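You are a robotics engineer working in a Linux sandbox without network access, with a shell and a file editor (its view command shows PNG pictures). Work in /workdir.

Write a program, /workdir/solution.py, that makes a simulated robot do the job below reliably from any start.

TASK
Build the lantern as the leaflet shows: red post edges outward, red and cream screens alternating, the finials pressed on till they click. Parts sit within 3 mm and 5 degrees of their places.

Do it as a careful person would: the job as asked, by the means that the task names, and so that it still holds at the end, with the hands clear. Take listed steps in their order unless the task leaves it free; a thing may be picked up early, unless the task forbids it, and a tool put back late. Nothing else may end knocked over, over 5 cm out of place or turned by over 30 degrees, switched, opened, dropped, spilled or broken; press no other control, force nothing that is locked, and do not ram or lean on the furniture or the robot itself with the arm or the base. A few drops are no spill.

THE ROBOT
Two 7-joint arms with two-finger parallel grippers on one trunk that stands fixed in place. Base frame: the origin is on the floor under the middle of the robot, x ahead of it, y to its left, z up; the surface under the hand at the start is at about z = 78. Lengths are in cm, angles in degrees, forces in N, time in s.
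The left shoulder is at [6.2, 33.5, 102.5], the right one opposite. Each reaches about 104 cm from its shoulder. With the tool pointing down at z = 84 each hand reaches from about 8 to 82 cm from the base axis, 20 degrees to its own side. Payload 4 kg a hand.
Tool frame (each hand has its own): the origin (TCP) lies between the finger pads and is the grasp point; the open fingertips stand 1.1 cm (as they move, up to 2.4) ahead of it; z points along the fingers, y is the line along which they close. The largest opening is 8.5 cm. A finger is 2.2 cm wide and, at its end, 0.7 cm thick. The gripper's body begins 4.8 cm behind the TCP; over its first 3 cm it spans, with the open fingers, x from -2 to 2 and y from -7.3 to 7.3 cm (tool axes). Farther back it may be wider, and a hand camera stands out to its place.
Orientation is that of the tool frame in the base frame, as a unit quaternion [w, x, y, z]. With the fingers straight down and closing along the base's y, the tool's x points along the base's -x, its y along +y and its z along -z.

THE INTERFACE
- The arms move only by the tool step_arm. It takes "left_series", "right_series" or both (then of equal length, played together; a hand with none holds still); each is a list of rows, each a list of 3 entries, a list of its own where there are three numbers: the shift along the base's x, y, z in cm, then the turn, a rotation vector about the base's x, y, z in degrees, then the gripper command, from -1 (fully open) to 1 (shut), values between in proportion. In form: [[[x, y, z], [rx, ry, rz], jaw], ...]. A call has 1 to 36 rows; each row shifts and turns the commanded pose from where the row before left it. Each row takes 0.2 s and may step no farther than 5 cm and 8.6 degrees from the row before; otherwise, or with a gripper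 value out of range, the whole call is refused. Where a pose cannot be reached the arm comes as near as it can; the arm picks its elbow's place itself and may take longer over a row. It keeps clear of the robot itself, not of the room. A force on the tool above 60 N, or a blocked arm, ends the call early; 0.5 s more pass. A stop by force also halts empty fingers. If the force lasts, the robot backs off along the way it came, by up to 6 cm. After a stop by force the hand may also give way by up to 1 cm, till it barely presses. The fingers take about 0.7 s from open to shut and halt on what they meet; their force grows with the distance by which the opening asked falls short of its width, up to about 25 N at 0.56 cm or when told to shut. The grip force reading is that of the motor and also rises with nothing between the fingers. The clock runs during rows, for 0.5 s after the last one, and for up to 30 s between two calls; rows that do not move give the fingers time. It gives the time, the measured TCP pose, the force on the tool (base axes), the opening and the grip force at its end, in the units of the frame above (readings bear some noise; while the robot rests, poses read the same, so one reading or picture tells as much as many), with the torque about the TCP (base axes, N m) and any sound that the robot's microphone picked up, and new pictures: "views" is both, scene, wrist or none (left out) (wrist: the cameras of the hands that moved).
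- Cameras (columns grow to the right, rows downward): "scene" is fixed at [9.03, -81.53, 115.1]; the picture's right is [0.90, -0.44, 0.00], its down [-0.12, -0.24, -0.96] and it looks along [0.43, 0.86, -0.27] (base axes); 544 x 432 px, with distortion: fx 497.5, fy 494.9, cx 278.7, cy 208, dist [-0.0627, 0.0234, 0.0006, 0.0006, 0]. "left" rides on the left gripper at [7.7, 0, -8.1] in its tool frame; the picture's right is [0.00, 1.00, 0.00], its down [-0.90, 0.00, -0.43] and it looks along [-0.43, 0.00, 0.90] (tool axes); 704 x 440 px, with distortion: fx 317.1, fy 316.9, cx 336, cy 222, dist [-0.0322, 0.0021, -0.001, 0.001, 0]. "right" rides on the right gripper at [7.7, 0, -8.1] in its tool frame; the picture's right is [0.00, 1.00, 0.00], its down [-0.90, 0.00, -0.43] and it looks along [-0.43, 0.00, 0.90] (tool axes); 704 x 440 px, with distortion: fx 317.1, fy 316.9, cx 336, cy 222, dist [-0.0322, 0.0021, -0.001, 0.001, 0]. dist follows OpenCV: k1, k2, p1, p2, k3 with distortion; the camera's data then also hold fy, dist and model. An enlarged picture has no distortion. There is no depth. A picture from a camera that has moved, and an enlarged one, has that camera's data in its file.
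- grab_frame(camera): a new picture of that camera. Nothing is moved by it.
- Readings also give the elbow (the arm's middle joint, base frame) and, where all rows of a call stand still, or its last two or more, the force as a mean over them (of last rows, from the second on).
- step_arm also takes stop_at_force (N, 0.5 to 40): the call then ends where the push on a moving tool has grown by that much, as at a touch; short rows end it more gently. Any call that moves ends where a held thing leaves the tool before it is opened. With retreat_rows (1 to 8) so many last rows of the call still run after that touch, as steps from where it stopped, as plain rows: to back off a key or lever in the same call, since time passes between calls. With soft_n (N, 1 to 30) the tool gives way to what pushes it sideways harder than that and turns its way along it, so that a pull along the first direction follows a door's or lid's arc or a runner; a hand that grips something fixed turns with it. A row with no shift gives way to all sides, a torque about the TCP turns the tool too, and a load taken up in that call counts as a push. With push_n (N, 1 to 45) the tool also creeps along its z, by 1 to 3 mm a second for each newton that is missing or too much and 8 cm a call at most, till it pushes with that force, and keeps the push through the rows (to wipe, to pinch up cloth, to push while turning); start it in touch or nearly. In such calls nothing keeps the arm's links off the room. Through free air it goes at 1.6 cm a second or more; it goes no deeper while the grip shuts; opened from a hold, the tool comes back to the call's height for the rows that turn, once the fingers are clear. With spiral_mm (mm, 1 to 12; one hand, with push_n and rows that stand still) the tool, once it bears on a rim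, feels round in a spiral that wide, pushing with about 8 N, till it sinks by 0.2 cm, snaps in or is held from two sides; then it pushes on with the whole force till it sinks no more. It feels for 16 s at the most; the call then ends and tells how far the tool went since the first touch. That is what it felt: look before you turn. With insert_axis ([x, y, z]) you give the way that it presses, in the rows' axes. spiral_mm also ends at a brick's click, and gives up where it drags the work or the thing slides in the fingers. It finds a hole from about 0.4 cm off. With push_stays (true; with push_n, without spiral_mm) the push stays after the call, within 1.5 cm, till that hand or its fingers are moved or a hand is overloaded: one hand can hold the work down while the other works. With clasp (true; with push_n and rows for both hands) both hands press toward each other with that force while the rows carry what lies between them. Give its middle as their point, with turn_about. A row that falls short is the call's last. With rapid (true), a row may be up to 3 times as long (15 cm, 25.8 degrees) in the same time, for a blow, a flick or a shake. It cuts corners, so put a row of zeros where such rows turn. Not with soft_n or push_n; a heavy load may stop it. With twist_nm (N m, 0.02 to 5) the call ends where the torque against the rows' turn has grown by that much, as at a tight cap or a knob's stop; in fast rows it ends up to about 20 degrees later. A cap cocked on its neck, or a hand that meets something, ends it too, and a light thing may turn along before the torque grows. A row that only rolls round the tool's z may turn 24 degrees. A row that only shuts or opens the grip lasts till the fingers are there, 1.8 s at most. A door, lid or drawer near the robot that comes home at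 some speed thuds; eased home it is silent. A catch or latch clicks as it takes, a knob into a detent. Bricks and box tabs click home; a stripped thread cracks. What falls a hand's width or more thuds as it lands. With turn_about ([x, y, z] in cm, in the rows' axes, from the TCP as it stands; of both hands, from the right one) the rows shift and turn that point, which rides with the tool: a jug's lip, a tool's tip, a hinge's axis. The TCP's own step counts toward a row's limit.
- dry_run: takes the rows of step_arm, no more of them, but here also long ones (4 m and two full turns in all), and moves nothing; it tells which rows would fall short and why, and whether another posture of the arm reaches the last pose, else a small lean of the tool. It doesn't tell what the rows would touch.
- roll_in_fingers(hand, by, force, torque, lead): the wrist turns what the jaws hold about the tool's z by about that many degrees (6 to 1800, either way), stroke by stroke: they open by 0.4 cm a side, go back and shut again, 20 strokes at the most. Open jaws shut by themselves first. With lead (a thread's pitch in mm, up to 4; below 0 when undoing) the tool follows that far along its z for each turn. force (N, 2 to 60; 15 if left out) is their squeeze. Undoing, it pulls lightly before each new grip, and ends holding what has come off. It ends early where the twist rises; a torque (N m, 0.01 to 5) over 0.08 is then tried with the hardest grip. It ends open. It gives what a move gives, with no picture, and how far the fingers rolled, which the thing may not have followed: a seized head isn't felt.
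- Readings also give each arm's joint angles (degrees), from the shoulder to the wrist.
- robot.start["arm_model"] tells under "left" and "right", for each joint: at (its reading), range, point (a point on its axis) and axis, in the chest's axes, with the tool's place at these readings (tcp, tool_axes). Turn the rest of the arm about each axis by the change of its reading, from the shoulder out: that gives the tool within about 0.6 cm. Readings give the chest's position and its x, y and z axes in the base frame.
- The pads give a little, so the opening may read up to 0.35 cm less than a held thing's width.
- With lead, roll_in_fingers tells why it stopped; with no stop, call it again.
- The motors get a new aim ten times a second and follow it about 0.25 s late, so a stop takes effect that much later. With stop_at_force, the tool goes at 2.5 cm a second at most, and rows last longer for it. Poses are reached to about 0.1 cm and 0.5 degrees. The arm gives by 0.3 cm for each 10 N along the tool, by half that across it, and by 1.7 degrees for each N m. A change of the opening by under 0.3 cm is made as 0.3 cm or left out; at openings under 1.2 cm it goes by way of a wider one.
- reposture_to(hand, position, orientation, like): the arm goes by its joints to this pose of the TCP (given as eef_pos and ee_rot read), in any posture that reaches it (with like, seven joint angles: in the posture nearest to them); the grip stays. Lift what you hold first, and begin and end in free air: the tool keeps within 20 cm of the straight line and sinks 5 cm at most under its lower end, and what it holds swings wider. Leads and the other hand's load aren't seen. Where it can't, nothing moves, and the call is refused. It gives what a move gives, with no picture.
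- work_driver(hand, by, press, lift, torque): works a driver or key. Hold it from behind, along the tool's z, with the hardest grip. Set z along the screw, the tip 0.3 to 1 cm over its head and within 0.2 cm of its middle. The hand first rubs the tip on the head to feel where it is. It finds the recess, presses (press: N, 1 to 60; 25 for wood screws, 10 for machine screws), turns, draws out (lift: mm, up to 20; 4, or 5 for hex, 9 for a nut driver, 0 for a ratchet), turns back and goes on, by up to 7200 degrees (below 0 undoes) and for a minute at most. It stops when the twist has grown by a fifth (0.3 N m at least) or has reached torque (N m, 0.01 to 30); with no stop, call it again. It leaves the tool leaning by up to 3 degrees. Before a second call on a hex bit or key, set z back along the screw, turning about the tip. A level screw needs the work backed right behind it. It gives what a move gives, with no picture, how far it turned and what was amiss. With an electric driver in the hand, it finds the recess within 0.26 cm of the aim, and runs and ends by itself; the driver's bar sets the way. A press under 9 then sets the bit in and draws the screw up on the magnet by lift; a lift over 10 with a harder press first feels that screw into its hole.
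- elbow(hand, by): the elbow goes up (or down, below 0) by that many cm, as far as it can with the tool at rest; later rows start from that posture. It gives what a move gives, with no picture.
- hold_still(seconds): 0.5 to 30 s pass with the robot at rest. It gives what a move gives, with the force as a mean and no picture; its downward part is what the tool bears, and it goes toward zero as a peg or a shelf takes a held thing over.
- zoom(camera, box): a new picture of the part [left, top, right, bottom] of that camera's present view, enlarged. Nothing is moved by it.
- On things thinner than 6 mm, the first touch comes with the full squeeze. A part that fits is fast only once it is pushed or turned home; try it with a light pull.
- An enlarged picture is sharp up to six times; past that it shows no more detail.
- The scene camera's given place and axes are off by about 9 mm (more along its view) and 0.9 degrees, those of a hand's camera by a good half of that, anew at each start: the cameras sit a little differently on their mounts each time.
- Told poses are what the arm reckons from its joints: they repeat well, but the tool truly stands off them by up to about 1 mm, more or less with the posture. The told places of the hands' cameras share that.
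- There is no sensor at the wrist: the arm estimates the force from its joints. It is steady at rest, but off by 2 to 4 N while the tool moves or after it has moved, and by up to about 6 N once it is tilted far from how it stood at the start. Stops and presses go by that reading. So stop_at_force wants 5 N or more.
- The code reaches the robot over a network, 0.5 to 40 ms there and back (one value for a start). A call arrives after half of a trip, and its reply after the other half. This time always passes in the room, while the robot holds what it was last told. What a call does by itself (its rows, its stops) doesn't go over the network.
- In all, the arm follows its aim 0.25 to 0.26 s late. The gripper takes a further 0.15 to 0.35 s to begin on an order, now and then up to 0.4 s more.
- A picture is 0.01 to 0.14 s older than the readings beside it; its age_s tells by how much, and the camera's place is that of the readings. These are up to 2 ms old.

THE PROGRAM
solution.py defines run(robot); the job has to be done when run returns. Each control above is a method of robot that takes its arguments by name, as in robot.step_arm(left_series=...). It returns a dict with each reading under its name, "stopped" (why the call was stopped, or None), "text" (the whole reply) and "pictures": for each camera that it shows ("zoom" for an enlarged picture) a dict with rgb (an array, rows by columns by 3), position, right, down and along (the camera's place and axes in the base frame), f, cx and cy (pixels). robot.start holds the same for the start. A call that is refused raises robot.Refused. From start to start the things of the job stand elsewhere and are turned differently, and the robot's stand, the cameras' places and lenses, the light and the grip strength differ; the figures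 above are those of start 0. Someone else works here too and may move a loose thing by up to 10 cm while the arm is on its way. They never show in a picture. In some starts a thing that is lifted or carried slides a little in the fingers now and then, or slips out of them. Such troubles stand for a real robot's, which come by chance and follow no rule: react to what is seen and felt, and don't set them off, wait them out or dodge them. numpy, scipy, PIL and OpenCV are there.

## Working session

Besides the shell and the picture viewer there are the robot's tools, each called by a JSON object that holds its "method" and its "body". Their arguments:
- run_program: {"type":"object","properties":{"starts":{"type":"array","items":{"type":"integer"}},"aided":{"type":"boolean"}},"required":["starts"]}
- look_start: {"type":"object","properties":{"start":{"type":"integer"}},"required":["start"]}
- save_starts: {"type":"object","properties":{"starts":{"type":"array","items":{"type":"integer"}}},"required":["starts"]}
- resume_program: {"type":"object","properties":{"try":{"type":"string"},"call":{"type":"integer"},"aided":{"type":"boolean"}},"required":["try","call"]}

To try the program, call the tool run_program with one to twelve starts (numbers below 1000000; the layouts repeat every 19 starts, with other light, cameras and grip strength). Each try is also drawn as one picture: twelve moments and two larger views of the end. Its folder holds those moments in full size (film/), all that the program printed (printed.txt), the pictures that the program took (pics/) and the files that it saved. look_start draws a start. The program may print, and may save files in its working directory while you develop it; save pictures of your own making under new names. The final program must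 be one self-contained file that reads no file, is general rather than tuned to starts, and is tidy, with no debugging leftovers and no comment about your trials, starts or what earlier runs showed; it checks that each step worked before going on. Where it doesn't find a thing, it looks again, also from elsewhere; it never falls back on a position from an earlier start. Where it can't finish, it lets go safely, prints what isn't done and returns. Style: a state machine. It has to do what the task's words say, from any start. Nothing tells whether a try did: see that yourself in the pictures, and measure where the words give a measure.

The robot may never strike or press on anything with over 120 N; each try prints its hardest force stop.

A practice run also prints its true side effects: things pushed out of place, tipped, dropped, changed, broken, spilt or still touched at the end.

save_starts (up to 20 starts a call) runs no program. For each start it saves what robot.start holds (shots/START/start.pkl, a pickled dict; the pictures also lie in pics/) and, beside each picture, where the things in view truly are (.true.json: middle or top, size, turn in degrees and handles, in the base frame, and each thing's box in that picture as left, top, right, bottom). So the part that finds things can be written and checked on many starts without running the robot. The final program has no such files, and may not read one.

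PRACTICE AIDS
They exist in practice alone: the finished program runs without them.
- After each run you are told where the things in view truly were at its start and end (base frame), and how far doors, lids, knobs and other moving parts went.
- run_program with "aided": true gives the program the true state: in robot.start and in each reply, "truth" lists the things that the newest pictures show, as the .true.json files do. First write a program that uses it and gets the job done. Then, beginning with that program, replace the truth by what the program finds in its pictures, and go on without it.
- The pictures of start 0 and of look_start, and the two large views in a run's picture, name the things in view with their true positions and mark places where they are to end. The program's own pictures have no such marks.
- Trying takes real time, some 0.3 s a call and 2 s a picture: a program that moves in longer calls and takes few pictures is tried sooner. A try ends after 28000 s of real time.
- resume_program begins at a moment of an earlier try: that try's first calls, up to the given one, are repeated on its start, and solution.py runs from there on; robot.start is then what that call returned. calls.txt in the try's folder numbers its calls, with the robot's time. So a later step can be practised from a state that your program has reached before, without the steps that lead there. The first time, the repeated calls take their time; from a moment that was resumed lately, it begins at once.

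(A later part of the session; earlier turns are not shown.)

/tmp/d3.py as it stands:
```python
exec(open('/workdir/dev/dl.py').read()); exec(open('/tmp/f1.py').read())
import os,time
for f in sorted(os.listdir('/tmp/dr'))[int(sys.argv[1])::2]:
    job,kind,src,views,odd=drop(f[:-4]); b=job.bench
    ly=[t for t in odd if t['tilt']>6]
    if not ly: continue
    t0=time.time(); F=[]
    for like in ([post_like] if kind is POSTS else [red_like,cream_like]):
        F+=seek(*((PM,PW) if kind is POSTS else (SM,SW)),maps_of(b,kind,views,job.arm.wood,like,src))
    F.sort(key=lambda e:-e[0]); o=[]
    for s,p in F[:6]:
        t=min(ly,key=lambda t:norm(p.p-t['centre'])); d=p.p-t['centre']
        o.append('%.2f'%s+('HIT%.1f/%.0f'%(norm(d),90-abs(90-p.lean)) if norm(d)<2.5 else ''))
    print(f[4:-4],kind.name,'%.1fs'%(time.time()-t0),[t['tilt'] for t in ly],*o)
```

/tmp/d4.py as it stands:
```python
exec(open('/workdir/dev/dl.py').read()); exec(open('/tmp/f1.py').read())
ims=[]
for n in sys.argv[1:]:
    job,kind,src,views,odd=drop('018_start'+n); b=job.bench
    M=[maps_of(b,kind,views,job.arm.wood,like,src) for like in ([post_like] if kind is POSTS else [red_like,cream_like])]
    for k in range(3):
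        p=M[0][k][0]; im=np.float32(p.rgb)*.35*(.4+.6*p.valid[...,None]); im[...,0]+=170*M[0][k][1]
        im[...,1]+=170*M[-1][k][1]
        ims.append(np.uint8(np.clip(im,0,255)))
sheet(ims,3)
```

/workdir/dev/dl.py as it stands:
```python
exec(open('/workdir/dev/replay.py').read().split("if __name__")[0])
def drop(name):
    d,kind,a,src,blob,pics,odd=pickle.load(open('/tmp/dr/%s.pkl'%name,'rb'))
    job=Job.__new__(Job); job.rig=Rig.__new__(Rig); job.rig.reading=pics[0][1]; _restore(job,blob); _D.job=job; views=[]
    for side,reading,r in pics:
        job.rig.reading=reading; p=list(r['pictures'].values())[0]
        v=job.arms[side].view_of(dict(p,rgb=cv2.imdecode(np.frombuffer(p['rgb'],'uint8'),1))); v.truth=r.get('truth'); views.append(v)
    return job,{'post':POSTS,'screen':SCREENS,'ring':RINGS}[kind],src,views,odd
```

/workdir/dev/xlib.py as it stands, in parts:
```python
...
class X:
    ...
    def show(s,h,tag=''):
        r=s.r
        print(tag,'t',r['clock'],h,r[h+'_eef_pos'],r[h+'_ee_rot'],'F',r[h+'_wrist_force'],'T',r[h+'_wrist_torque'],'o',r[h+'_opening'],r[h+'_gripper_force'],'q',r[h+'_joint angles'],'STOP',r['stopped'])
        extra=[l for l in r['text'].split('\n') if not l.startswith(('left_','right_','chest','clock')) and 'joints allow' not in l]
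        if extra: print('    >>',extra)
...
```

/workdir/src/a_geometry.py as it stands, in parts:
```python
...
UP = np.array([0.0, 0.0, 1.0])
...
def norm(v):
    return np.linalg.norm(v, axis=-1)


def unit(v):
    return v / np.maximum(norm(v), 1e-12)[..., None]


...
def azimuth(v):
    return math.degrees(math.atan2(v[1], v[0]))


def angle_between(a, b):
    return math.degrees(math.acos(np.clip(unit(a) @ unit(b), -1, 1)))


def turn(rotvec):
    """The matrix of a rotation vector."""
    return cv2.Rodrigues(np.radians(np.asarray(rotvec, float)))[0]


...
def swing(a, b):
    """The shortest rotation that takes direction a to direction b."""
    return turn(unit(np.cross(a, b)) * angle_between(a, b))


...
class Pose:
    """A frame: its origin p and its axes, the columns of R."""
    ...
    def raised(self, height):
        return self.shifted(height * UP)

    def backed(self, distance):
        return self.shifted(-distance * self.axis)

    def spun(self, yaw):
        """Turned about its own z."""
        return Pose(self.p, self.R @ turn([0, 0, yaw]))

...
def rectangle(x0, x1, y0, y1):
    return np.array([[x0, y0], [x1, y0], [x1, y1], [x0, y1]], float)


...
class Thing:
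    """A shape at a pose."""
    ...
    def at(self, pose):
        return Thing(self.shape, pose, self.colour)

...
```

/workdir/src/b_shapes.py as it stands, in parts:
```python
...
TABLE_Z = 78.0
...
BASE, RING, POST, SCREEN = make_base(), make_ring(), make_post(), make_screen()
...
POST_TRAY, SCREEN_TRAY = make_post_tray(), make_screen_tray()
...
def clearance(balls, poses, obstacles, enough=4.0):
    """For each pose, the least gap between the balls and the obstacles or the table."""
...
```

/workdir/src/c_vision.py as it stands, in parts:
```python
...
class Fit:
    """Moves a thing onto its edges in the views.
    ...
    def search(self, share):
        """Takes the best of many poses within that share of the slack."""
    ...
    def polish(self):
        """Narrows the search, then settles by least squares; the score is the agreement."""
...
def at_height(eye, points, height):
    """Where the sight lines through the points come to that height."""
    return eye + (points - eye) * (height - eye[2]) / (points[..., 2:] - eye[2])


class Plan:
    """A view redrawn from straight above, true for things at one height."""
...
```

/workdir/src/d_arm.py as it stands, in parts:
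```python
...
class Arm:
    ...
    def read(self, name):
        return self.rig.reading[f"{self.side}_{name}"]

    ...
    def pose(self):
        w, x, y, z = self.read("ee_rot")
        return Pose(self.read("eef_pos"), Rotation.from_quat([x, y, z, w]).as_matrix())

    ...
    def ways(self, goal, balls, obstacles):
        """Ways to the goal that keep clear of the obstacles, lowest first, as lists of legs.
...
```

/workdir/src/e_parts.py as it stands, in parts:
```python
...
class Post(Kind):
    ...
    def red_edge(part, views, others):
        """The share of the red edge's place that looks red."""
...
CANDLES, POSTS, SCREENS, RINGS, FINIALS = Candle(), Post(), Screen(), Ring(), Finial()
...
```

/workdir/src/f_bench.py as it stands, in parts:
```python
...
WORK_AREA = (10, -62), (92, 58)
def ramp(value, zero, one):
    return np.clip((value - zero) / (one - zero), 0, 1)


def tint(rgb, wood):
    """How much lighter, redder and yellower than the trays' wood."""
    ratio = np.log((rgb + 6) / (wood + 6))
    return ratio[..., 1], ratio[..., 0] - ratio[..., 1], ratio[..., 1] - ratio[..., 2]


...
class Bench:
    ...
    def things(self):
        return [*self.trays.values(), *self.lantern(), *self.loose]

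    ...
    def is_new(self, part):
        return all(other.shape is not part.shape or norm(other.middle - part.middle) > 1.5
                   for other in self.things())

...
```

View /tmp/a.png

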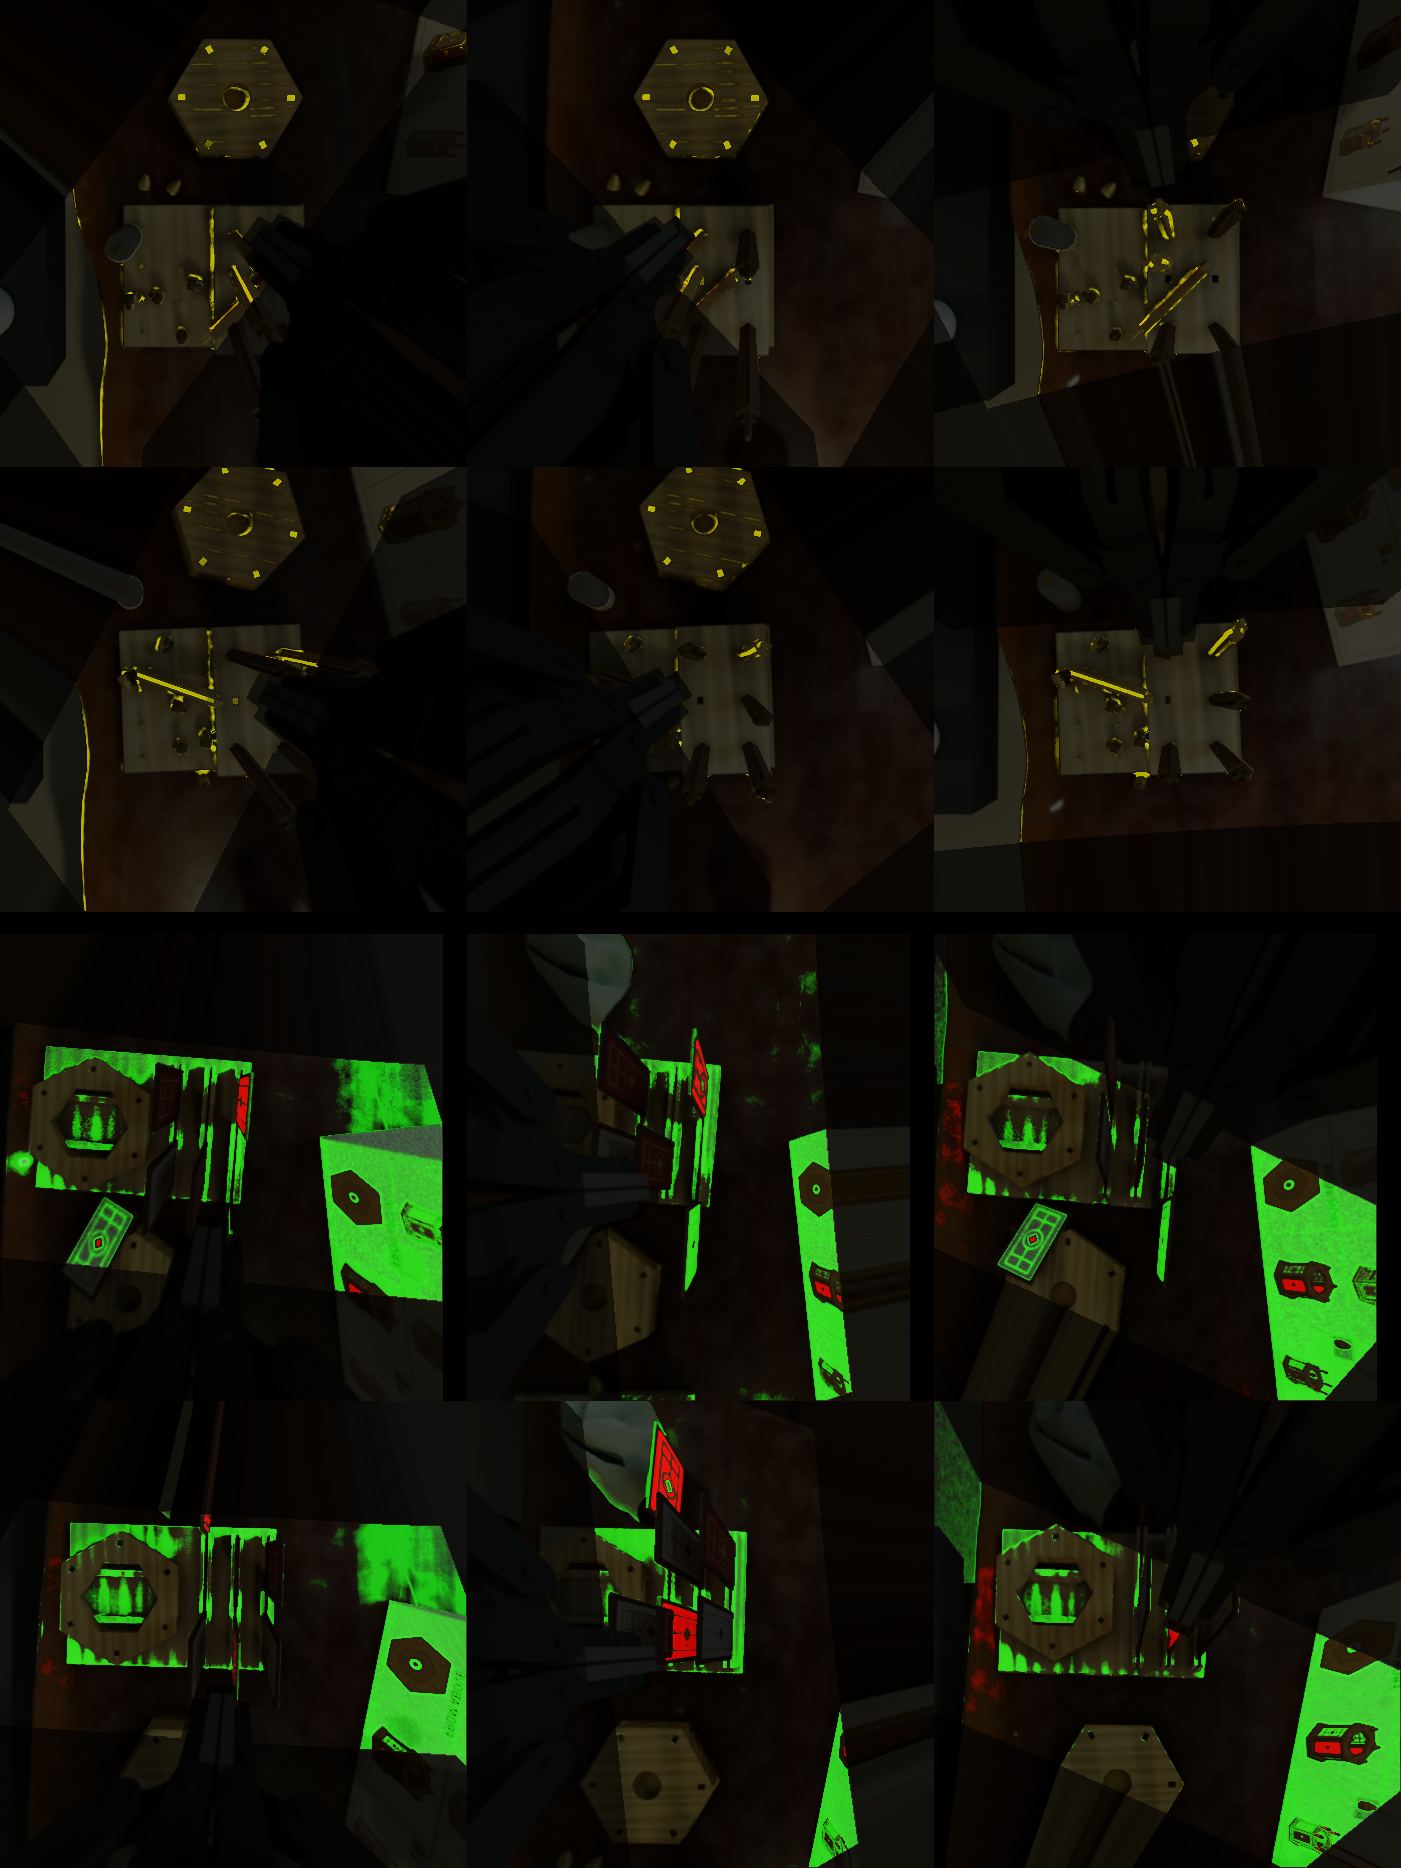

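```bash
cd /workdir; cat >> /tmp/f1.py <<'E'
def disc(size): return cv2.getStructuringElement(cv2.MORPH_ELLIPSE, (size, size))
def screen_like(plan, wood):
    light, red, yellow = tint(plan.rgb, wood)
    bright = cv2.morphologyEx(np.float32(light + red), cv2.MORPH_CLOSE, disc(3))
    labels, count = ndimage.label(ndimage.binary_opening((bright > -0.9) & (bright > cv2.dilate(bright, disc(11)) - 0.4) & plan.valid, disc(3)))
    each = np.arange(count + 1)
    area, red, yellow = np.bincount(labels.ravel()) * plan.cell ** 2, ndimage.mean(red, labels, each), ndimage.mean(yellow, labels, each)
    return ((area > 4) & (area < 110) & ((red > 0.5) | (yellow < -0.04) & (red > 0)))[labels] * 1.0
red_like=cream_like=screen_like
E
sed -i 's/\[red_like,cream_like\]/[screen_like]/' /tmp/d3.py
rm -f /tmp/a.png; python3 /tmp/d4.py 12_156 18_154 5_158 16_118
(OMP_NUM_THREADS=1 python3 /tmp/d3.py 0 > /tmp/o0 2>&1 &  OMP_NUM_THREADS=1 python3 /tmp/d3.py 1 > /tmp/o1 2>&1; wait); cat /tmp/o0 /tmp/o1 | sort -k2,2 -k1,1 | grep -v post
```

```text
start12_137 screen 5.7s [90] 0.30 0.26 0.25 0.24 0.23 0.22
start12_156 screen 5.1s [93, 90] 0.38 0.35HIT1.3/86 0.27 0.25 0.23 0.22
start16_118 screen 4.9s [95] 0.33HIT0.5/73 0.27 0.26 0.23 0.23 0.21
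start16_137 screen 5.2s [95] 0.28 0.22 0.22 0.18 0.18 0.18
start16_156 screen 5.2s [95, 100] 0.26 0.24 0.23 0.23HIT1.6/89 0.22 0.22
start18_134 screen 5.0s [90] 0.38HIT2.4/87 0.37 0.33 0.31 0.31 0.29
start18_154 screen 4.8s [90, 90] 0.28 0.27 0.26 0.26 0.25 0.22
start2_156 screen 5.1s [14] 0.35 0.34HIT1.9/73 0.33 0.32 0.28HIT0.9/47 0.26
start5_138 screen 5.0s [75] 0.22 0.21 0.21 0.20 0.19 0.19
start5_158 screen 5.1s [75, 94] 0.23 0.20 0.19 0.18 0.17 0.17
start7_137 screen 5.3s [90] 0.79HIT0.3/90 0.43 0.34 0.29 0.29 0.22
start7_156 screen 4.7s [90] 0.47HIT0.3/90 0.31 0.26 0.24 0.23 0.15
start9_117 screen 5.4s [12] 0.23 0.22 0.22 0.22 0.19 0.18
start9_136 screen 4.8s [12, 95] 0.22 0.20 0.19 0.18 0.18 0.15
```

View /tmp/a.png

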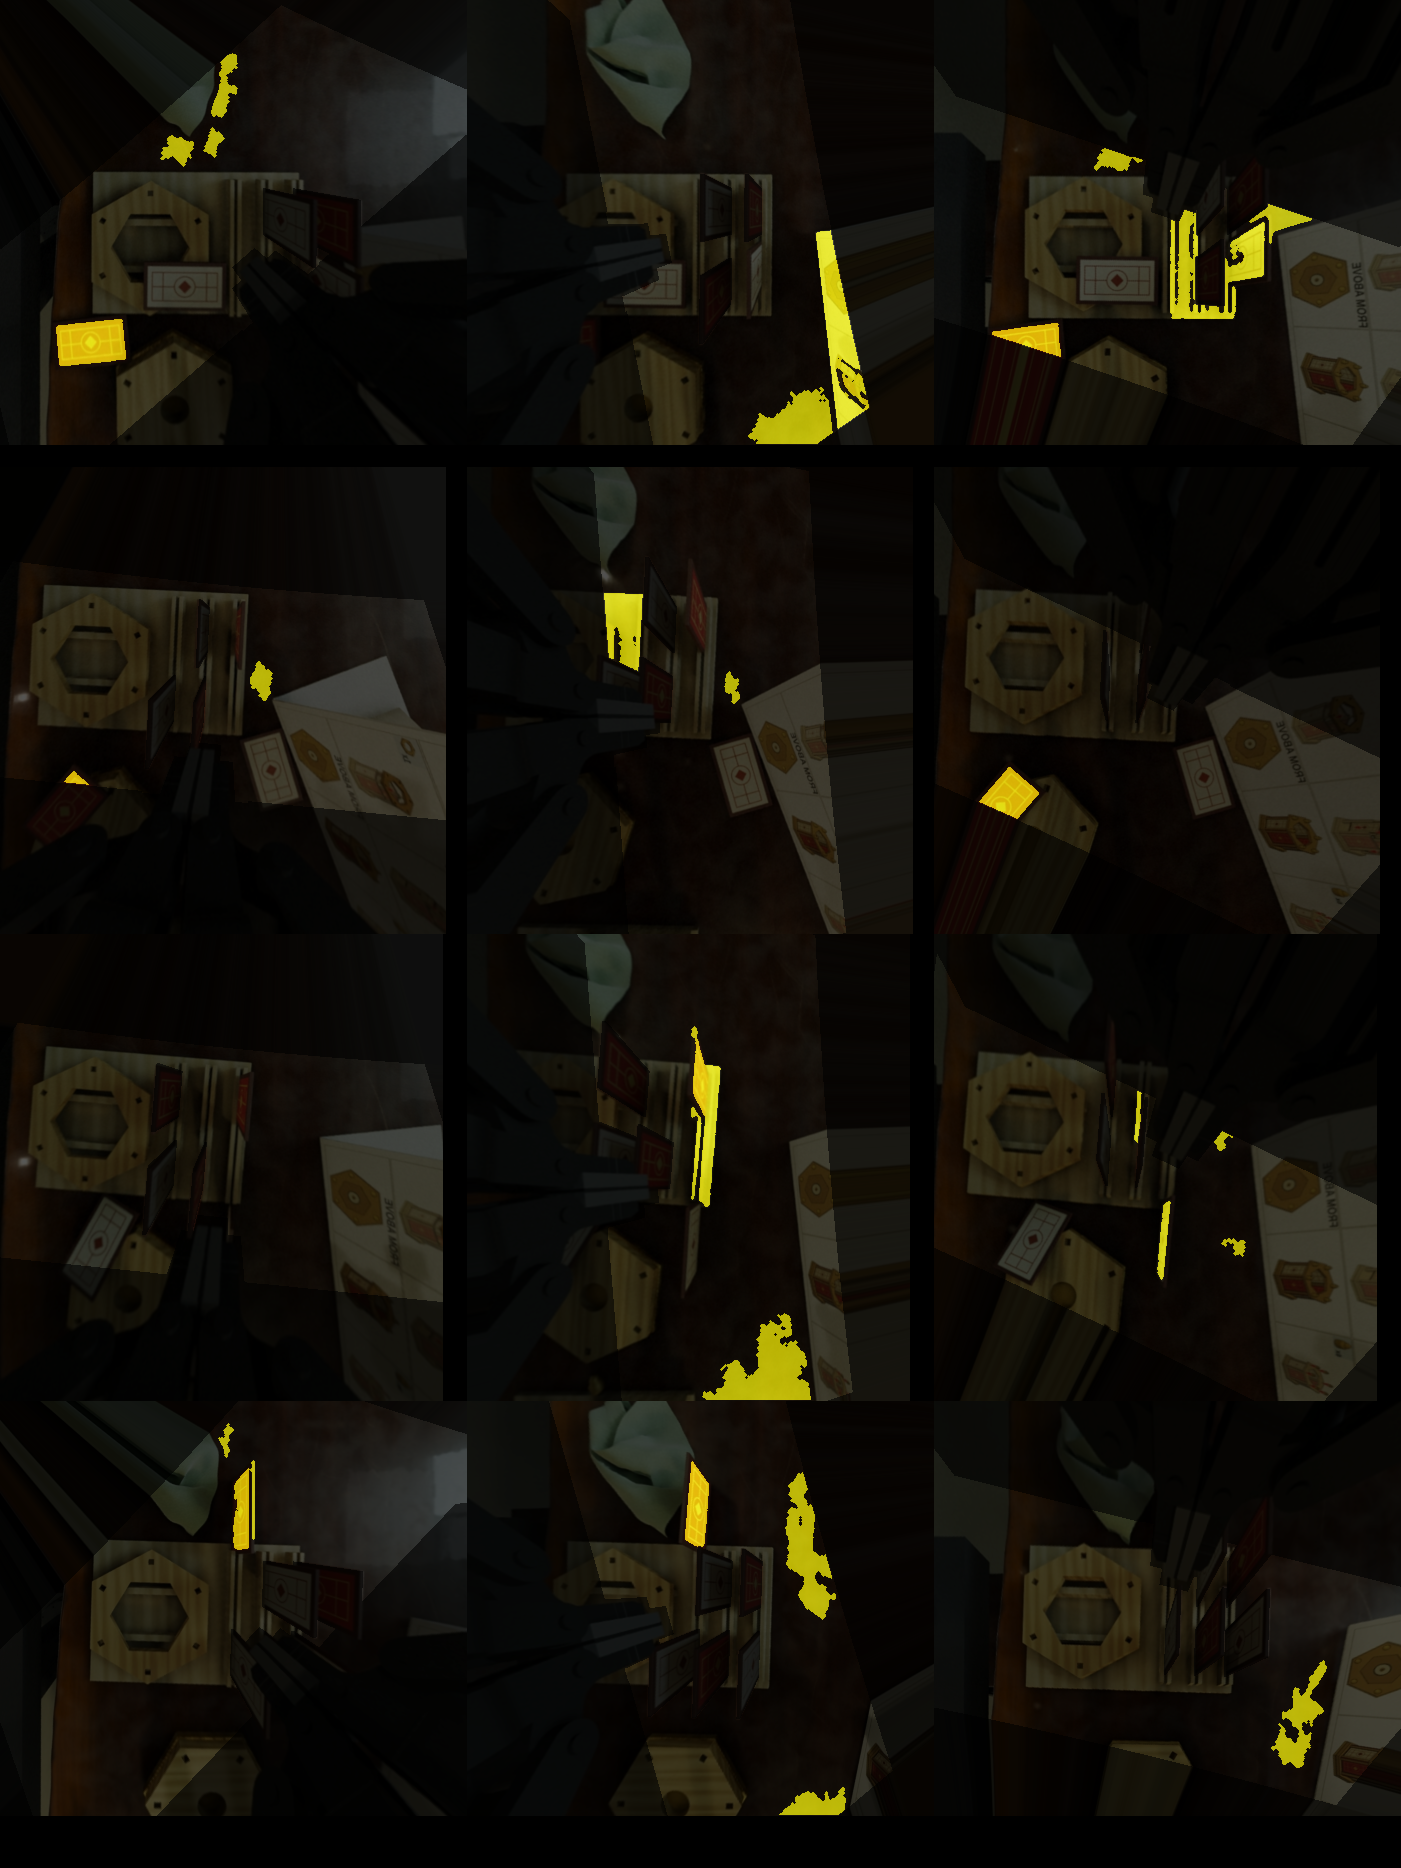

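```bash
cd /workdir; cat > /tmp/f2.py <<'E'
def find_panels(view, width, height):
    """The poses of the light rectangles of that size in a view: z along the height, x square to them."""
    model = np.array([[x, y, 0] for x, y in rectangle(-width / 2, width / 2, -height / 2, height / 2)])
    lens = np.array([[view.focal[0], 0, view.centre[0]], [0, view.focal[1], view.centre[1]], [0, 0, 1]])
    poses = []
    for level in np.geomspace(35, 220, 12):
        for contour in cv2.findContours(np.uint8(view.smooth[..., 0] > level), cv2.RETR_LIST, cv2.CHAIN_APPROX_SIMPLE)[0]:
            area = cv2.contourArea(contour)
            if 200 < area < 15000 and area > 0.9 * cv2.contourArea(cv2.convexHull(contour)):
                corners = cv2.approxPolyN(cv2.convexHull(contour), 4).reshape(-1, 2).astype(float) if len(cv2.convexHull(contour))>=4 else []
                if len(corners) == 4 and area > 0.88 * cv2.contourArea(np.float32(corners)):
                    for first in (0, 1):
                        _, turns, shifts, errors = cv2.solvePnPGeneric(model, np.roll(corners, first, 0), lens, view.dist, flags=cv2.SOLVEPNP_IPPE)
                        poses += [(float(error[0]), view.camera @ Pose(shift[:, 0], cv2.Rodrigues(spin)[0][:, [2, 0, 1]]))
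                                  for spin, shift, error in zip(turns, shifts, errors) if error < 2]
    return poses
E
cat > /tmp/d5.py <<'E'
exec(open('/workdir/dev/dl.py').read()); exec(open('/tmp/f2.py').read())
import os,time
print(cv2.__version__)
for f in sorted(os.listdir('/tmp/dr'))[int(sys.argv[1])::2]:
    job,kind,src,views,odd=drop(f[:-4]); b=job.bench
    ly=[t for t in odd if t['tilt']>6]
    if not ly or kind is not SCREENS: continue
    t0=time.time(); P=[(e,Thing(SCREEN,p.backed(5.9)),v) for v in views for e,p in find_panels(v,5.8,10.6)]
    P=[x for x in P if 76<x[1].corners[:,2].min()<83 and b.is_new(x[1])]
    G=[]
    for e,t,v in sorted(P,key=lambda x:x[0]):
        if all(norm(t.middle-u.middle)>1.5 or angle_between(t.pose.R[:,0]*np.sign(t.pose.R[:,0]@u.pose.R[:,0]),u.pose.R[:,0])>12 for u,_ in G): G.append((t,v))
    o=[]
    for t,v in G:
        frame=Pose(t.middle,swing(UP,v.eye-t.middle))
        F=Fit(t,views,(.2,.2,1.0,5,5,1.5),b.things(),frame).search(1).search(.7).polish()
        u,s=F.thing,F.score
        k=min(ly,key=lambda k:norm(u.middle-k['centre'])); d=u.middle-k['centre']
        o.append((s,'%.2f'%s+('HIT%.1f>%.1f/%.0f'%(norm(t.middle-k['centre']),norm(d),u.pose.lean) if norm(d)<2.5 else '')))
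    print(f[4:-4],'%.1fs'%(time.time()-t0),len(P),len(G),[t['tilt'] for t in ly],*[x for _,x in sorted(o)[::-1][:7]])
E
(OMP_NUM_THREADS=1 python3 /tmp/d5.py 0 > /tmp/o0 2>&1 &  OMP_NUM_THREADS=1 python3 /tmp/d5.py 1 > /tmp/o1 2>&1; wait); cat /tmp/o0 /tmp/o1 | sort
```

```text
4.12.0
4.12.0
start12_137 1.3s 20 7 [90] 0.90HIT0.1>0.1/91 0.89HIT2.3>0.1/90 0.64HIT0.7>0.7/88 0.63HIT0.5>0.7/69 0.62HIT2.3>0.8/67 0.52 0.39
start12_156 1.3s 21 8 [93, 90] 0.86HIT1.3>0.1/90 0.82HIT0.5>0.1/88 0.81HIT1.1>0.2/88 0.79HIT2.4>1.1/86 0.64HIT1.7>0.6/77 0.62HIT0.2>0.5/75 0.25
start16_118 1.5s 13 11 [95] 0.77HIT1.0>0.2/86 0.76HIT0.6>0.2/85 0.20 0.18 0.13 0.11 0.09
start16_137 0.9s 7 7 [95] 0.54 0.50 0.11 0.11 0.00 0.00 0.00
start16_156 1.4s 19 10 [95, 100] 0.89HIT0.1>0.1/80 0.89HIT1.5>0.1/80 0.43 0.19 0.12 0.12 0.04
start18_134 0.8s 5 5 [90] 0.73HIT0.8>0.3/87 0.72HIT1.1>0.4/87 0.41 0.15 0.13
start18_154 2.0s 27 12 [90, 90] 0.93HIT1.2>0.2/89 0.92HIT0.9>0.2/89 0.90HIT3.4>0.2/91 0.81HIT0.6>0.7/93 0.72HIT1.8>0.8/88 0.62HIT1.6>1.9/57 0.60
start2_156 2.0s 16 14 [14] 0.88HIT1.0>0.1/14 0.79 0.70 0.41 0.18 0.17 0.17
start5_138 0.9s 10 5 [75] 0.88HIT1.8>0.2/105 0.88HIT0.3>0.2/105 0.79 0.66 0.27
start5_158 0.6s 13 3 [75, 94] 0.79HIT0.9>0.2/95 0.75HIT0.5>0.3/74 0.63
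start7_137 1.6s 19 8 [90] 0.95HIT0.8>0.2/90 0.94HIT2.4>0.2/90 0.53 0.53 0.53 0.52 0.49
start7_156 1.4s 16 10 [90] 0.77HIT2.9>0.2/90 0.76HIT1.0>1.1/92 0.49 0.48 0.47 0.28 0.26
start9_117 0.7s 5 4 [12] 0.33 0.17 0.13 0.11
start9_136 1.0s 12 7 [12, 95] 0.78HIT0.5>0.2/86 0.65HIT1.0>0.8/171 0.38 0.12 0.10 0.00 0.00
```

```bash
cd /workdir; cat > /tmp/f3.py <<'E'
def find_lines(maps, length, count=40000):
    """Poses in space, best first, with z along a line of that length that the maps show."""
    random = np.random.default_rng(0)
    marks = np.r_[np.linspace(-0.47, 0.47, 15), -0.58, -0.53, 0.53, 0.58][:, None] * length
    weights = np.r_[np.full(15, 1 / 15), np.full(4, -0.12)]

    def ranked(middles, ways, blur):
        points = middles[:, None] + marks * unit(ways)[:, None]
        merits = np.mean([plan.read(values, points, blur) @ weights for plan, values in maps], axis=0)
        merits -= points[:, :15, 2].min(1) < TABLE_Z + 1
        return [(merits[k], Pose(middles[k], swing(UP, ways[k]))) for k in np.argsort(-merits)[:40]]

    starts = []
    for plan, values in maps:
        chances = values.ravel() ** 2 + 1e-9
        points = plan.points[random.choice(len(chances), count, p=chances / chances.sum())]
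        middles = at_height(plan.eye, points, TABLE_Z + random.triangular(1, 2, 10, (count, 1)))
        starts += ranked(middles, random.normal(size=(count, 3)) * [1, 1, 0.5], 0.35)
    finds = []
    for _, pose in apart(starts, 3)[:10]:
        for spread in (1, 0.7, 0.5, 0.3, 0.2, 0.1):
            steps = random.normal(size=(2, 1000, 3)) * np.linspace(0, spread, 1000)[:, None]
            merit, pose = ranked(pose.p + steps[0], pose.axis + 0.2 * steps[1], 0.05 + 0.3 * spread)[0]
        finds.append((merit, pose))
    return apart(finds, 2)

def apart(finds, distance):
    kept = []
    for merit, pose in sorted(finds, key=lambda each: -each[0]):
        if all(norm(pose.p - other.p) > distance for _, other in kept):
            kept.append((merit, pose))
    return kept

def _read(self, values, points, blur):
    cells = np.float32((at_height(self.eye, points, self.height)[..., :2] - self.low) / self.cell)
    return cv2.remap(cv2.GaussianBlur(np.float32(values), (0, 0), blur / self.cell), cells, None, cv2.INTER_LINEAR)
Plan.read=_read
def post_like(plan, wood):
    filled = cv2.morphologyEx(plan.rgb, cv2.MORPH_CLOSE, cv2.getStructuringElement(cv2.MORPH_ELLIPSE, (7, 7)))
    light, red, yellow = tint(filled, wood)
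    return ramp(light - tint(plan.rgb, wood)[0], 0.12, 0.4) * ramp(yellow, 0.0, 0.15) * ramp(light, -1.3, -0.9)*plan.valid
def maps_of(b,views,wood,middle):
    others=[t for t in b.things() if t.shape not in (POST_TRAY,BASE)]
    low, high = np.maximum(middle[:2] - 35, WORK_AREA[0]), np.minimum(middle[:2] + 35, WORK_AREA[1])
    plans=[Plan(v,TABLE_Z+2,low,high,.15,others) for v in views]
    return [(p,post_like(p,wood)) for p in plans]
def fit_post(part,views,others,scale):
    middle=part.pose@Pose([-.13,0,6]); out=[]
    for flip in (0,180):
        fits=[]
        for roll in range(0,360,30):
            frame=(middle@Pose(R=turn([flip,0,0]))).spun(roll)
            fits.append(Fit(part.at(frame@Pose([.13,0,-6])),views,np.r_[.15,.15,.35,1.2,1.2,0]*scale+[0,0,0,0,0,10],others,frame).search(1.0))
        fits.sort(key=lambda f:-f.score-.5*Post.red_edge(f.thing,views,others))
        out+=[(f.polish().score+.5*Post.red_edge(f.thing,views,others),f.score,f.thing) for f in fits[:4]]
    return sorted(out,key=lambda e:-e[0])
def roll_of(t): u=t.pose.R[2]; return math.degrees(math.atan2(u[1],u[0]))
E
cat > /tmp/d6.py <<'E'
exec(open('/workdir/dev/dl.py').read()); exec(open('/tmp/f3.py').read())
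import os,time
k=0
for f in sorted(os.listdir('/tmp/dr')):
    job,kind,src,views,odd=drop(f[:-4]); b=job.bench
    ly=[t for t in odd if t['tilt']>45]
    if not ly or kind is not POSTS: continue
    k+=1
    if k%2!=int(sys.argv[1]): continue
    t0=time.time(); F=find_lines(maps_of(b,views,job.arm.wood,src),12,30000); t1=time.time()-t0; print(f[4:-4],'%.1fs'%t1,[(t['tilt'],t['yaw']) for t in ly])
    for m,p in F[:3]:
        t0=time.time(); R=fit_post(Thing(POST,p.raised(-.7)@Pose([.13,0,-6])),views,b.things(),2.5); u=R[0][2]; mid=u.pose@[-.13,0,6.25]
        t=min(ly,key=lambda t:norm(mid-t['centre'])); d=mid-t['centre']
        print('   %.2f %.0fs clear %.1f'%(m,time.time()-t0,clearance(u.balls,[Pose()],b.things())[0]),'HIT %s'%d.round(1) if norm(d)<2.5 else '',' | '.join('%.2f %.2f az%.0f ln%.0f r%.0f'%(a,s,azimuth(u.pose.axis),u.pose.lean,roll_of(u)) for a,s,u in R[:3 if norm(d)<2.5 else 1]))
E
(OMP_NUM_THREADS=1 python3 /tmp/d6.py 0 > /tmp/o0 2>&1 &  OMP_NUM_THREADS=1 python3 /tmp/d6.py 1 > /tmp/o1 2>&1; wait); cat /tmp/o0 /tmp/o1
```

```text
start12_77 6.3s [(95, -136.0)]
   0.74 2s clear 0.2 HIT [-0.  -0.   0.2] 1.15 0.76 az-135 ln95 r-1 | 1.13 0.77 az-135 ln95 r4 | 1.07 0.70 az45 ln85 r-2
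   0.58 2s clear -0.3  0.84 0.56 az42 ln48 r6
   0.51 2s clear -0.9  0.82 0.62 az-132 ln50 r-9
start16_77 5.9s [(90, -134.0)]
   0.35 2s clear -1.0  0.89 0.53 az-126 ln6 r149
   0.35 2s clear -2.2  0.64 0.49 az-125 ln135 r-158
   0.35 2s clear -1.3  0.45 0.30 az59 ln32 r-141
start18_56 5.2s [(90, 156.0)]
   0.69 2s clear -0.4 HIT [-0.1  0.1 -0.2] 0.88 0.78 az-90 ln89 r19 | 0.78 0.63 az-90 ln91 r175 | 0.78 0.63 az92 ln89 r173
   0.55 2s clear -0.0  0.68 0.53 az-91 ln91 r172
   0.46 2s clear -1.6  0.71 0.45 az-97 ln127 r91
start18_94 5.0s [(90, 156.0), (90, -20.0)]
   0.74 2s clear 0.1 HIT [0.1 0.6 0.2] 1.17 0.81 az89 ln91 r8 | 1.13 0.91 az-91 ln89 r-3 | 1.09 0.86 az-91 ln89 r14
   0.70 2s clear 0.1 HIT [-0.  -0.   0.2] 1.33 0.83 az71 ln90 r0 | 1.25 0.75 az-109 ln89 r-1 | 1.21 0.71 az-109 ln88 r-7
   0.55 2s clear -1.4  0.70 0.55 az-65 ln139 r171
start7_97 6.3s [(95, 105.0)]
   0.63 2s clear -0.4 HIT [0.1 0.  0.4] 0.95 0.80 az-162 ln96 r-115 | 0.92 0.77 az-162 ln96 r-120 | 0.87 0.72 az18 ln82 r109
   0.57 2s clear -1.2  0.62 0.40 az43 ln158 r-108
   0.45 2s clear -1.1  0.52 0.37 az-140 ln44 r-152
start9_76 5.1s [(90, 170.0)]
   0.38 2s clear -1.0  0.71 0.57 az-81 ln1 r-43
   0.37 2s clear -1.2  0.74 0.59 az166 ln45 r-143
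   0.36 2s clear -0.9  0.61 0.46 az-134 ln152 r-138
start12_58 6.3s [(95, -136.0)]
   0.87 2s clear 0.1 HIT [ 0.1 -0.1  0.4] 1.29 0.83 az-135 ln97 r-2 | 1.23 0.78 az45 ln83 r2 | 1.22 0.77 az-135 ln96 r1
start12_97 4.7s [(95, -135.0), (108, -125.0)]
   0.70 2s clear -0.0 HIT [ 0.1 -0.1  0.1] 0.91 0.67 az-134 ln95 r5 | 0.87 0.64 az-135 ln96 r-0 | 0.85 0.61 az46 ln85 r-3
   0.39 2s clear -2.0 HIT [ 0.9 -0.5 -0.2] 0.68 0.53 az-15 ln53 r168 | 0.65 0.50 az168 ln121 r163 | 0.62 0.47 az-15 ln57 r-171
   0.35 2s clear -0.9  0.55 0.40 az-178 ln103 r-178
start16_97 5.9s [(90, -134.0)]
   0.56 2s clear -1.2  1.02 0.68 az49 ln179 r-152
   0.40 2s clear -1.3  0.40 0.25 az95 ln34 r167
   0.38 2s clear -1.4  0.51 0.36 az63 ln128 r-178
start18_75 5.5s [(90, 156.0), (90, -21.0)]
   0.76 2s clear -0.1 HIT [-0.  -0.1  0.1] 1.23 0.76 az71 ln91 r2 | 1.22 0.75 az71 ln91 r5 | 1.20 0.73 az-109 ln89 r-4
   0.59 2s clear -0.5 HIT [-0.7  0.1 -0.3] 0.83 0.57 az-91 ln91 r65 | 0.81 0.60 az-91 ln91 r63 | 0.77 0.55 az90 ln90 r-76
   0.42 2s clear 0.6 HIT [-0.5  0.2  1.6] 0.71 0.56 az-89 ln81 r130 | 0.68 0.43 az91 ln99 r-89 | 0.66 0.55 az91 ln101 r-128
start7_77 6.4s [(95, 105.0)]
   0.67 2s clear -1.0  0.70 0.68 az-14 ln179 r-79
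   0.64 2s clear -0.4 HIT [0.1 0.  0.4] 0.94 0.79 az-162 ln97 r-118 | 0.93 0.78 az-162 ln97 r-120 | 0.87 0.72 az18 ln83 r120
   0.47 2s clear -1.7  0.74 0.59 az21 ln133 r118
start9_56 5.4s [(90, 170.0)]
   0.47 2s clear -1.1  0.82 0.67 az144 ln169 r-9
   0.38 2s clear -1.0  0.63 0.48 az-153 ln137 r136
   0.35 2s clear -1.2  0.72 0.57 az157 ln30 r-145
start9_96 5.8s [(90, 170.0)]
   0.49 2s clear -1.0  0.91 0.69 az8 ln0 r-83
   0.45 2s clear 0.0 HIT [-0.   0.   0.2] 1.23 0.75 az-100 ln90 r-63 | 1.08 0.64 az80 ln91 r60 | 1.05 0.72 az-99 ln88 r-43
   0.37 2s clear -1.4  0.76 0.50 az86 ln37 r62
```

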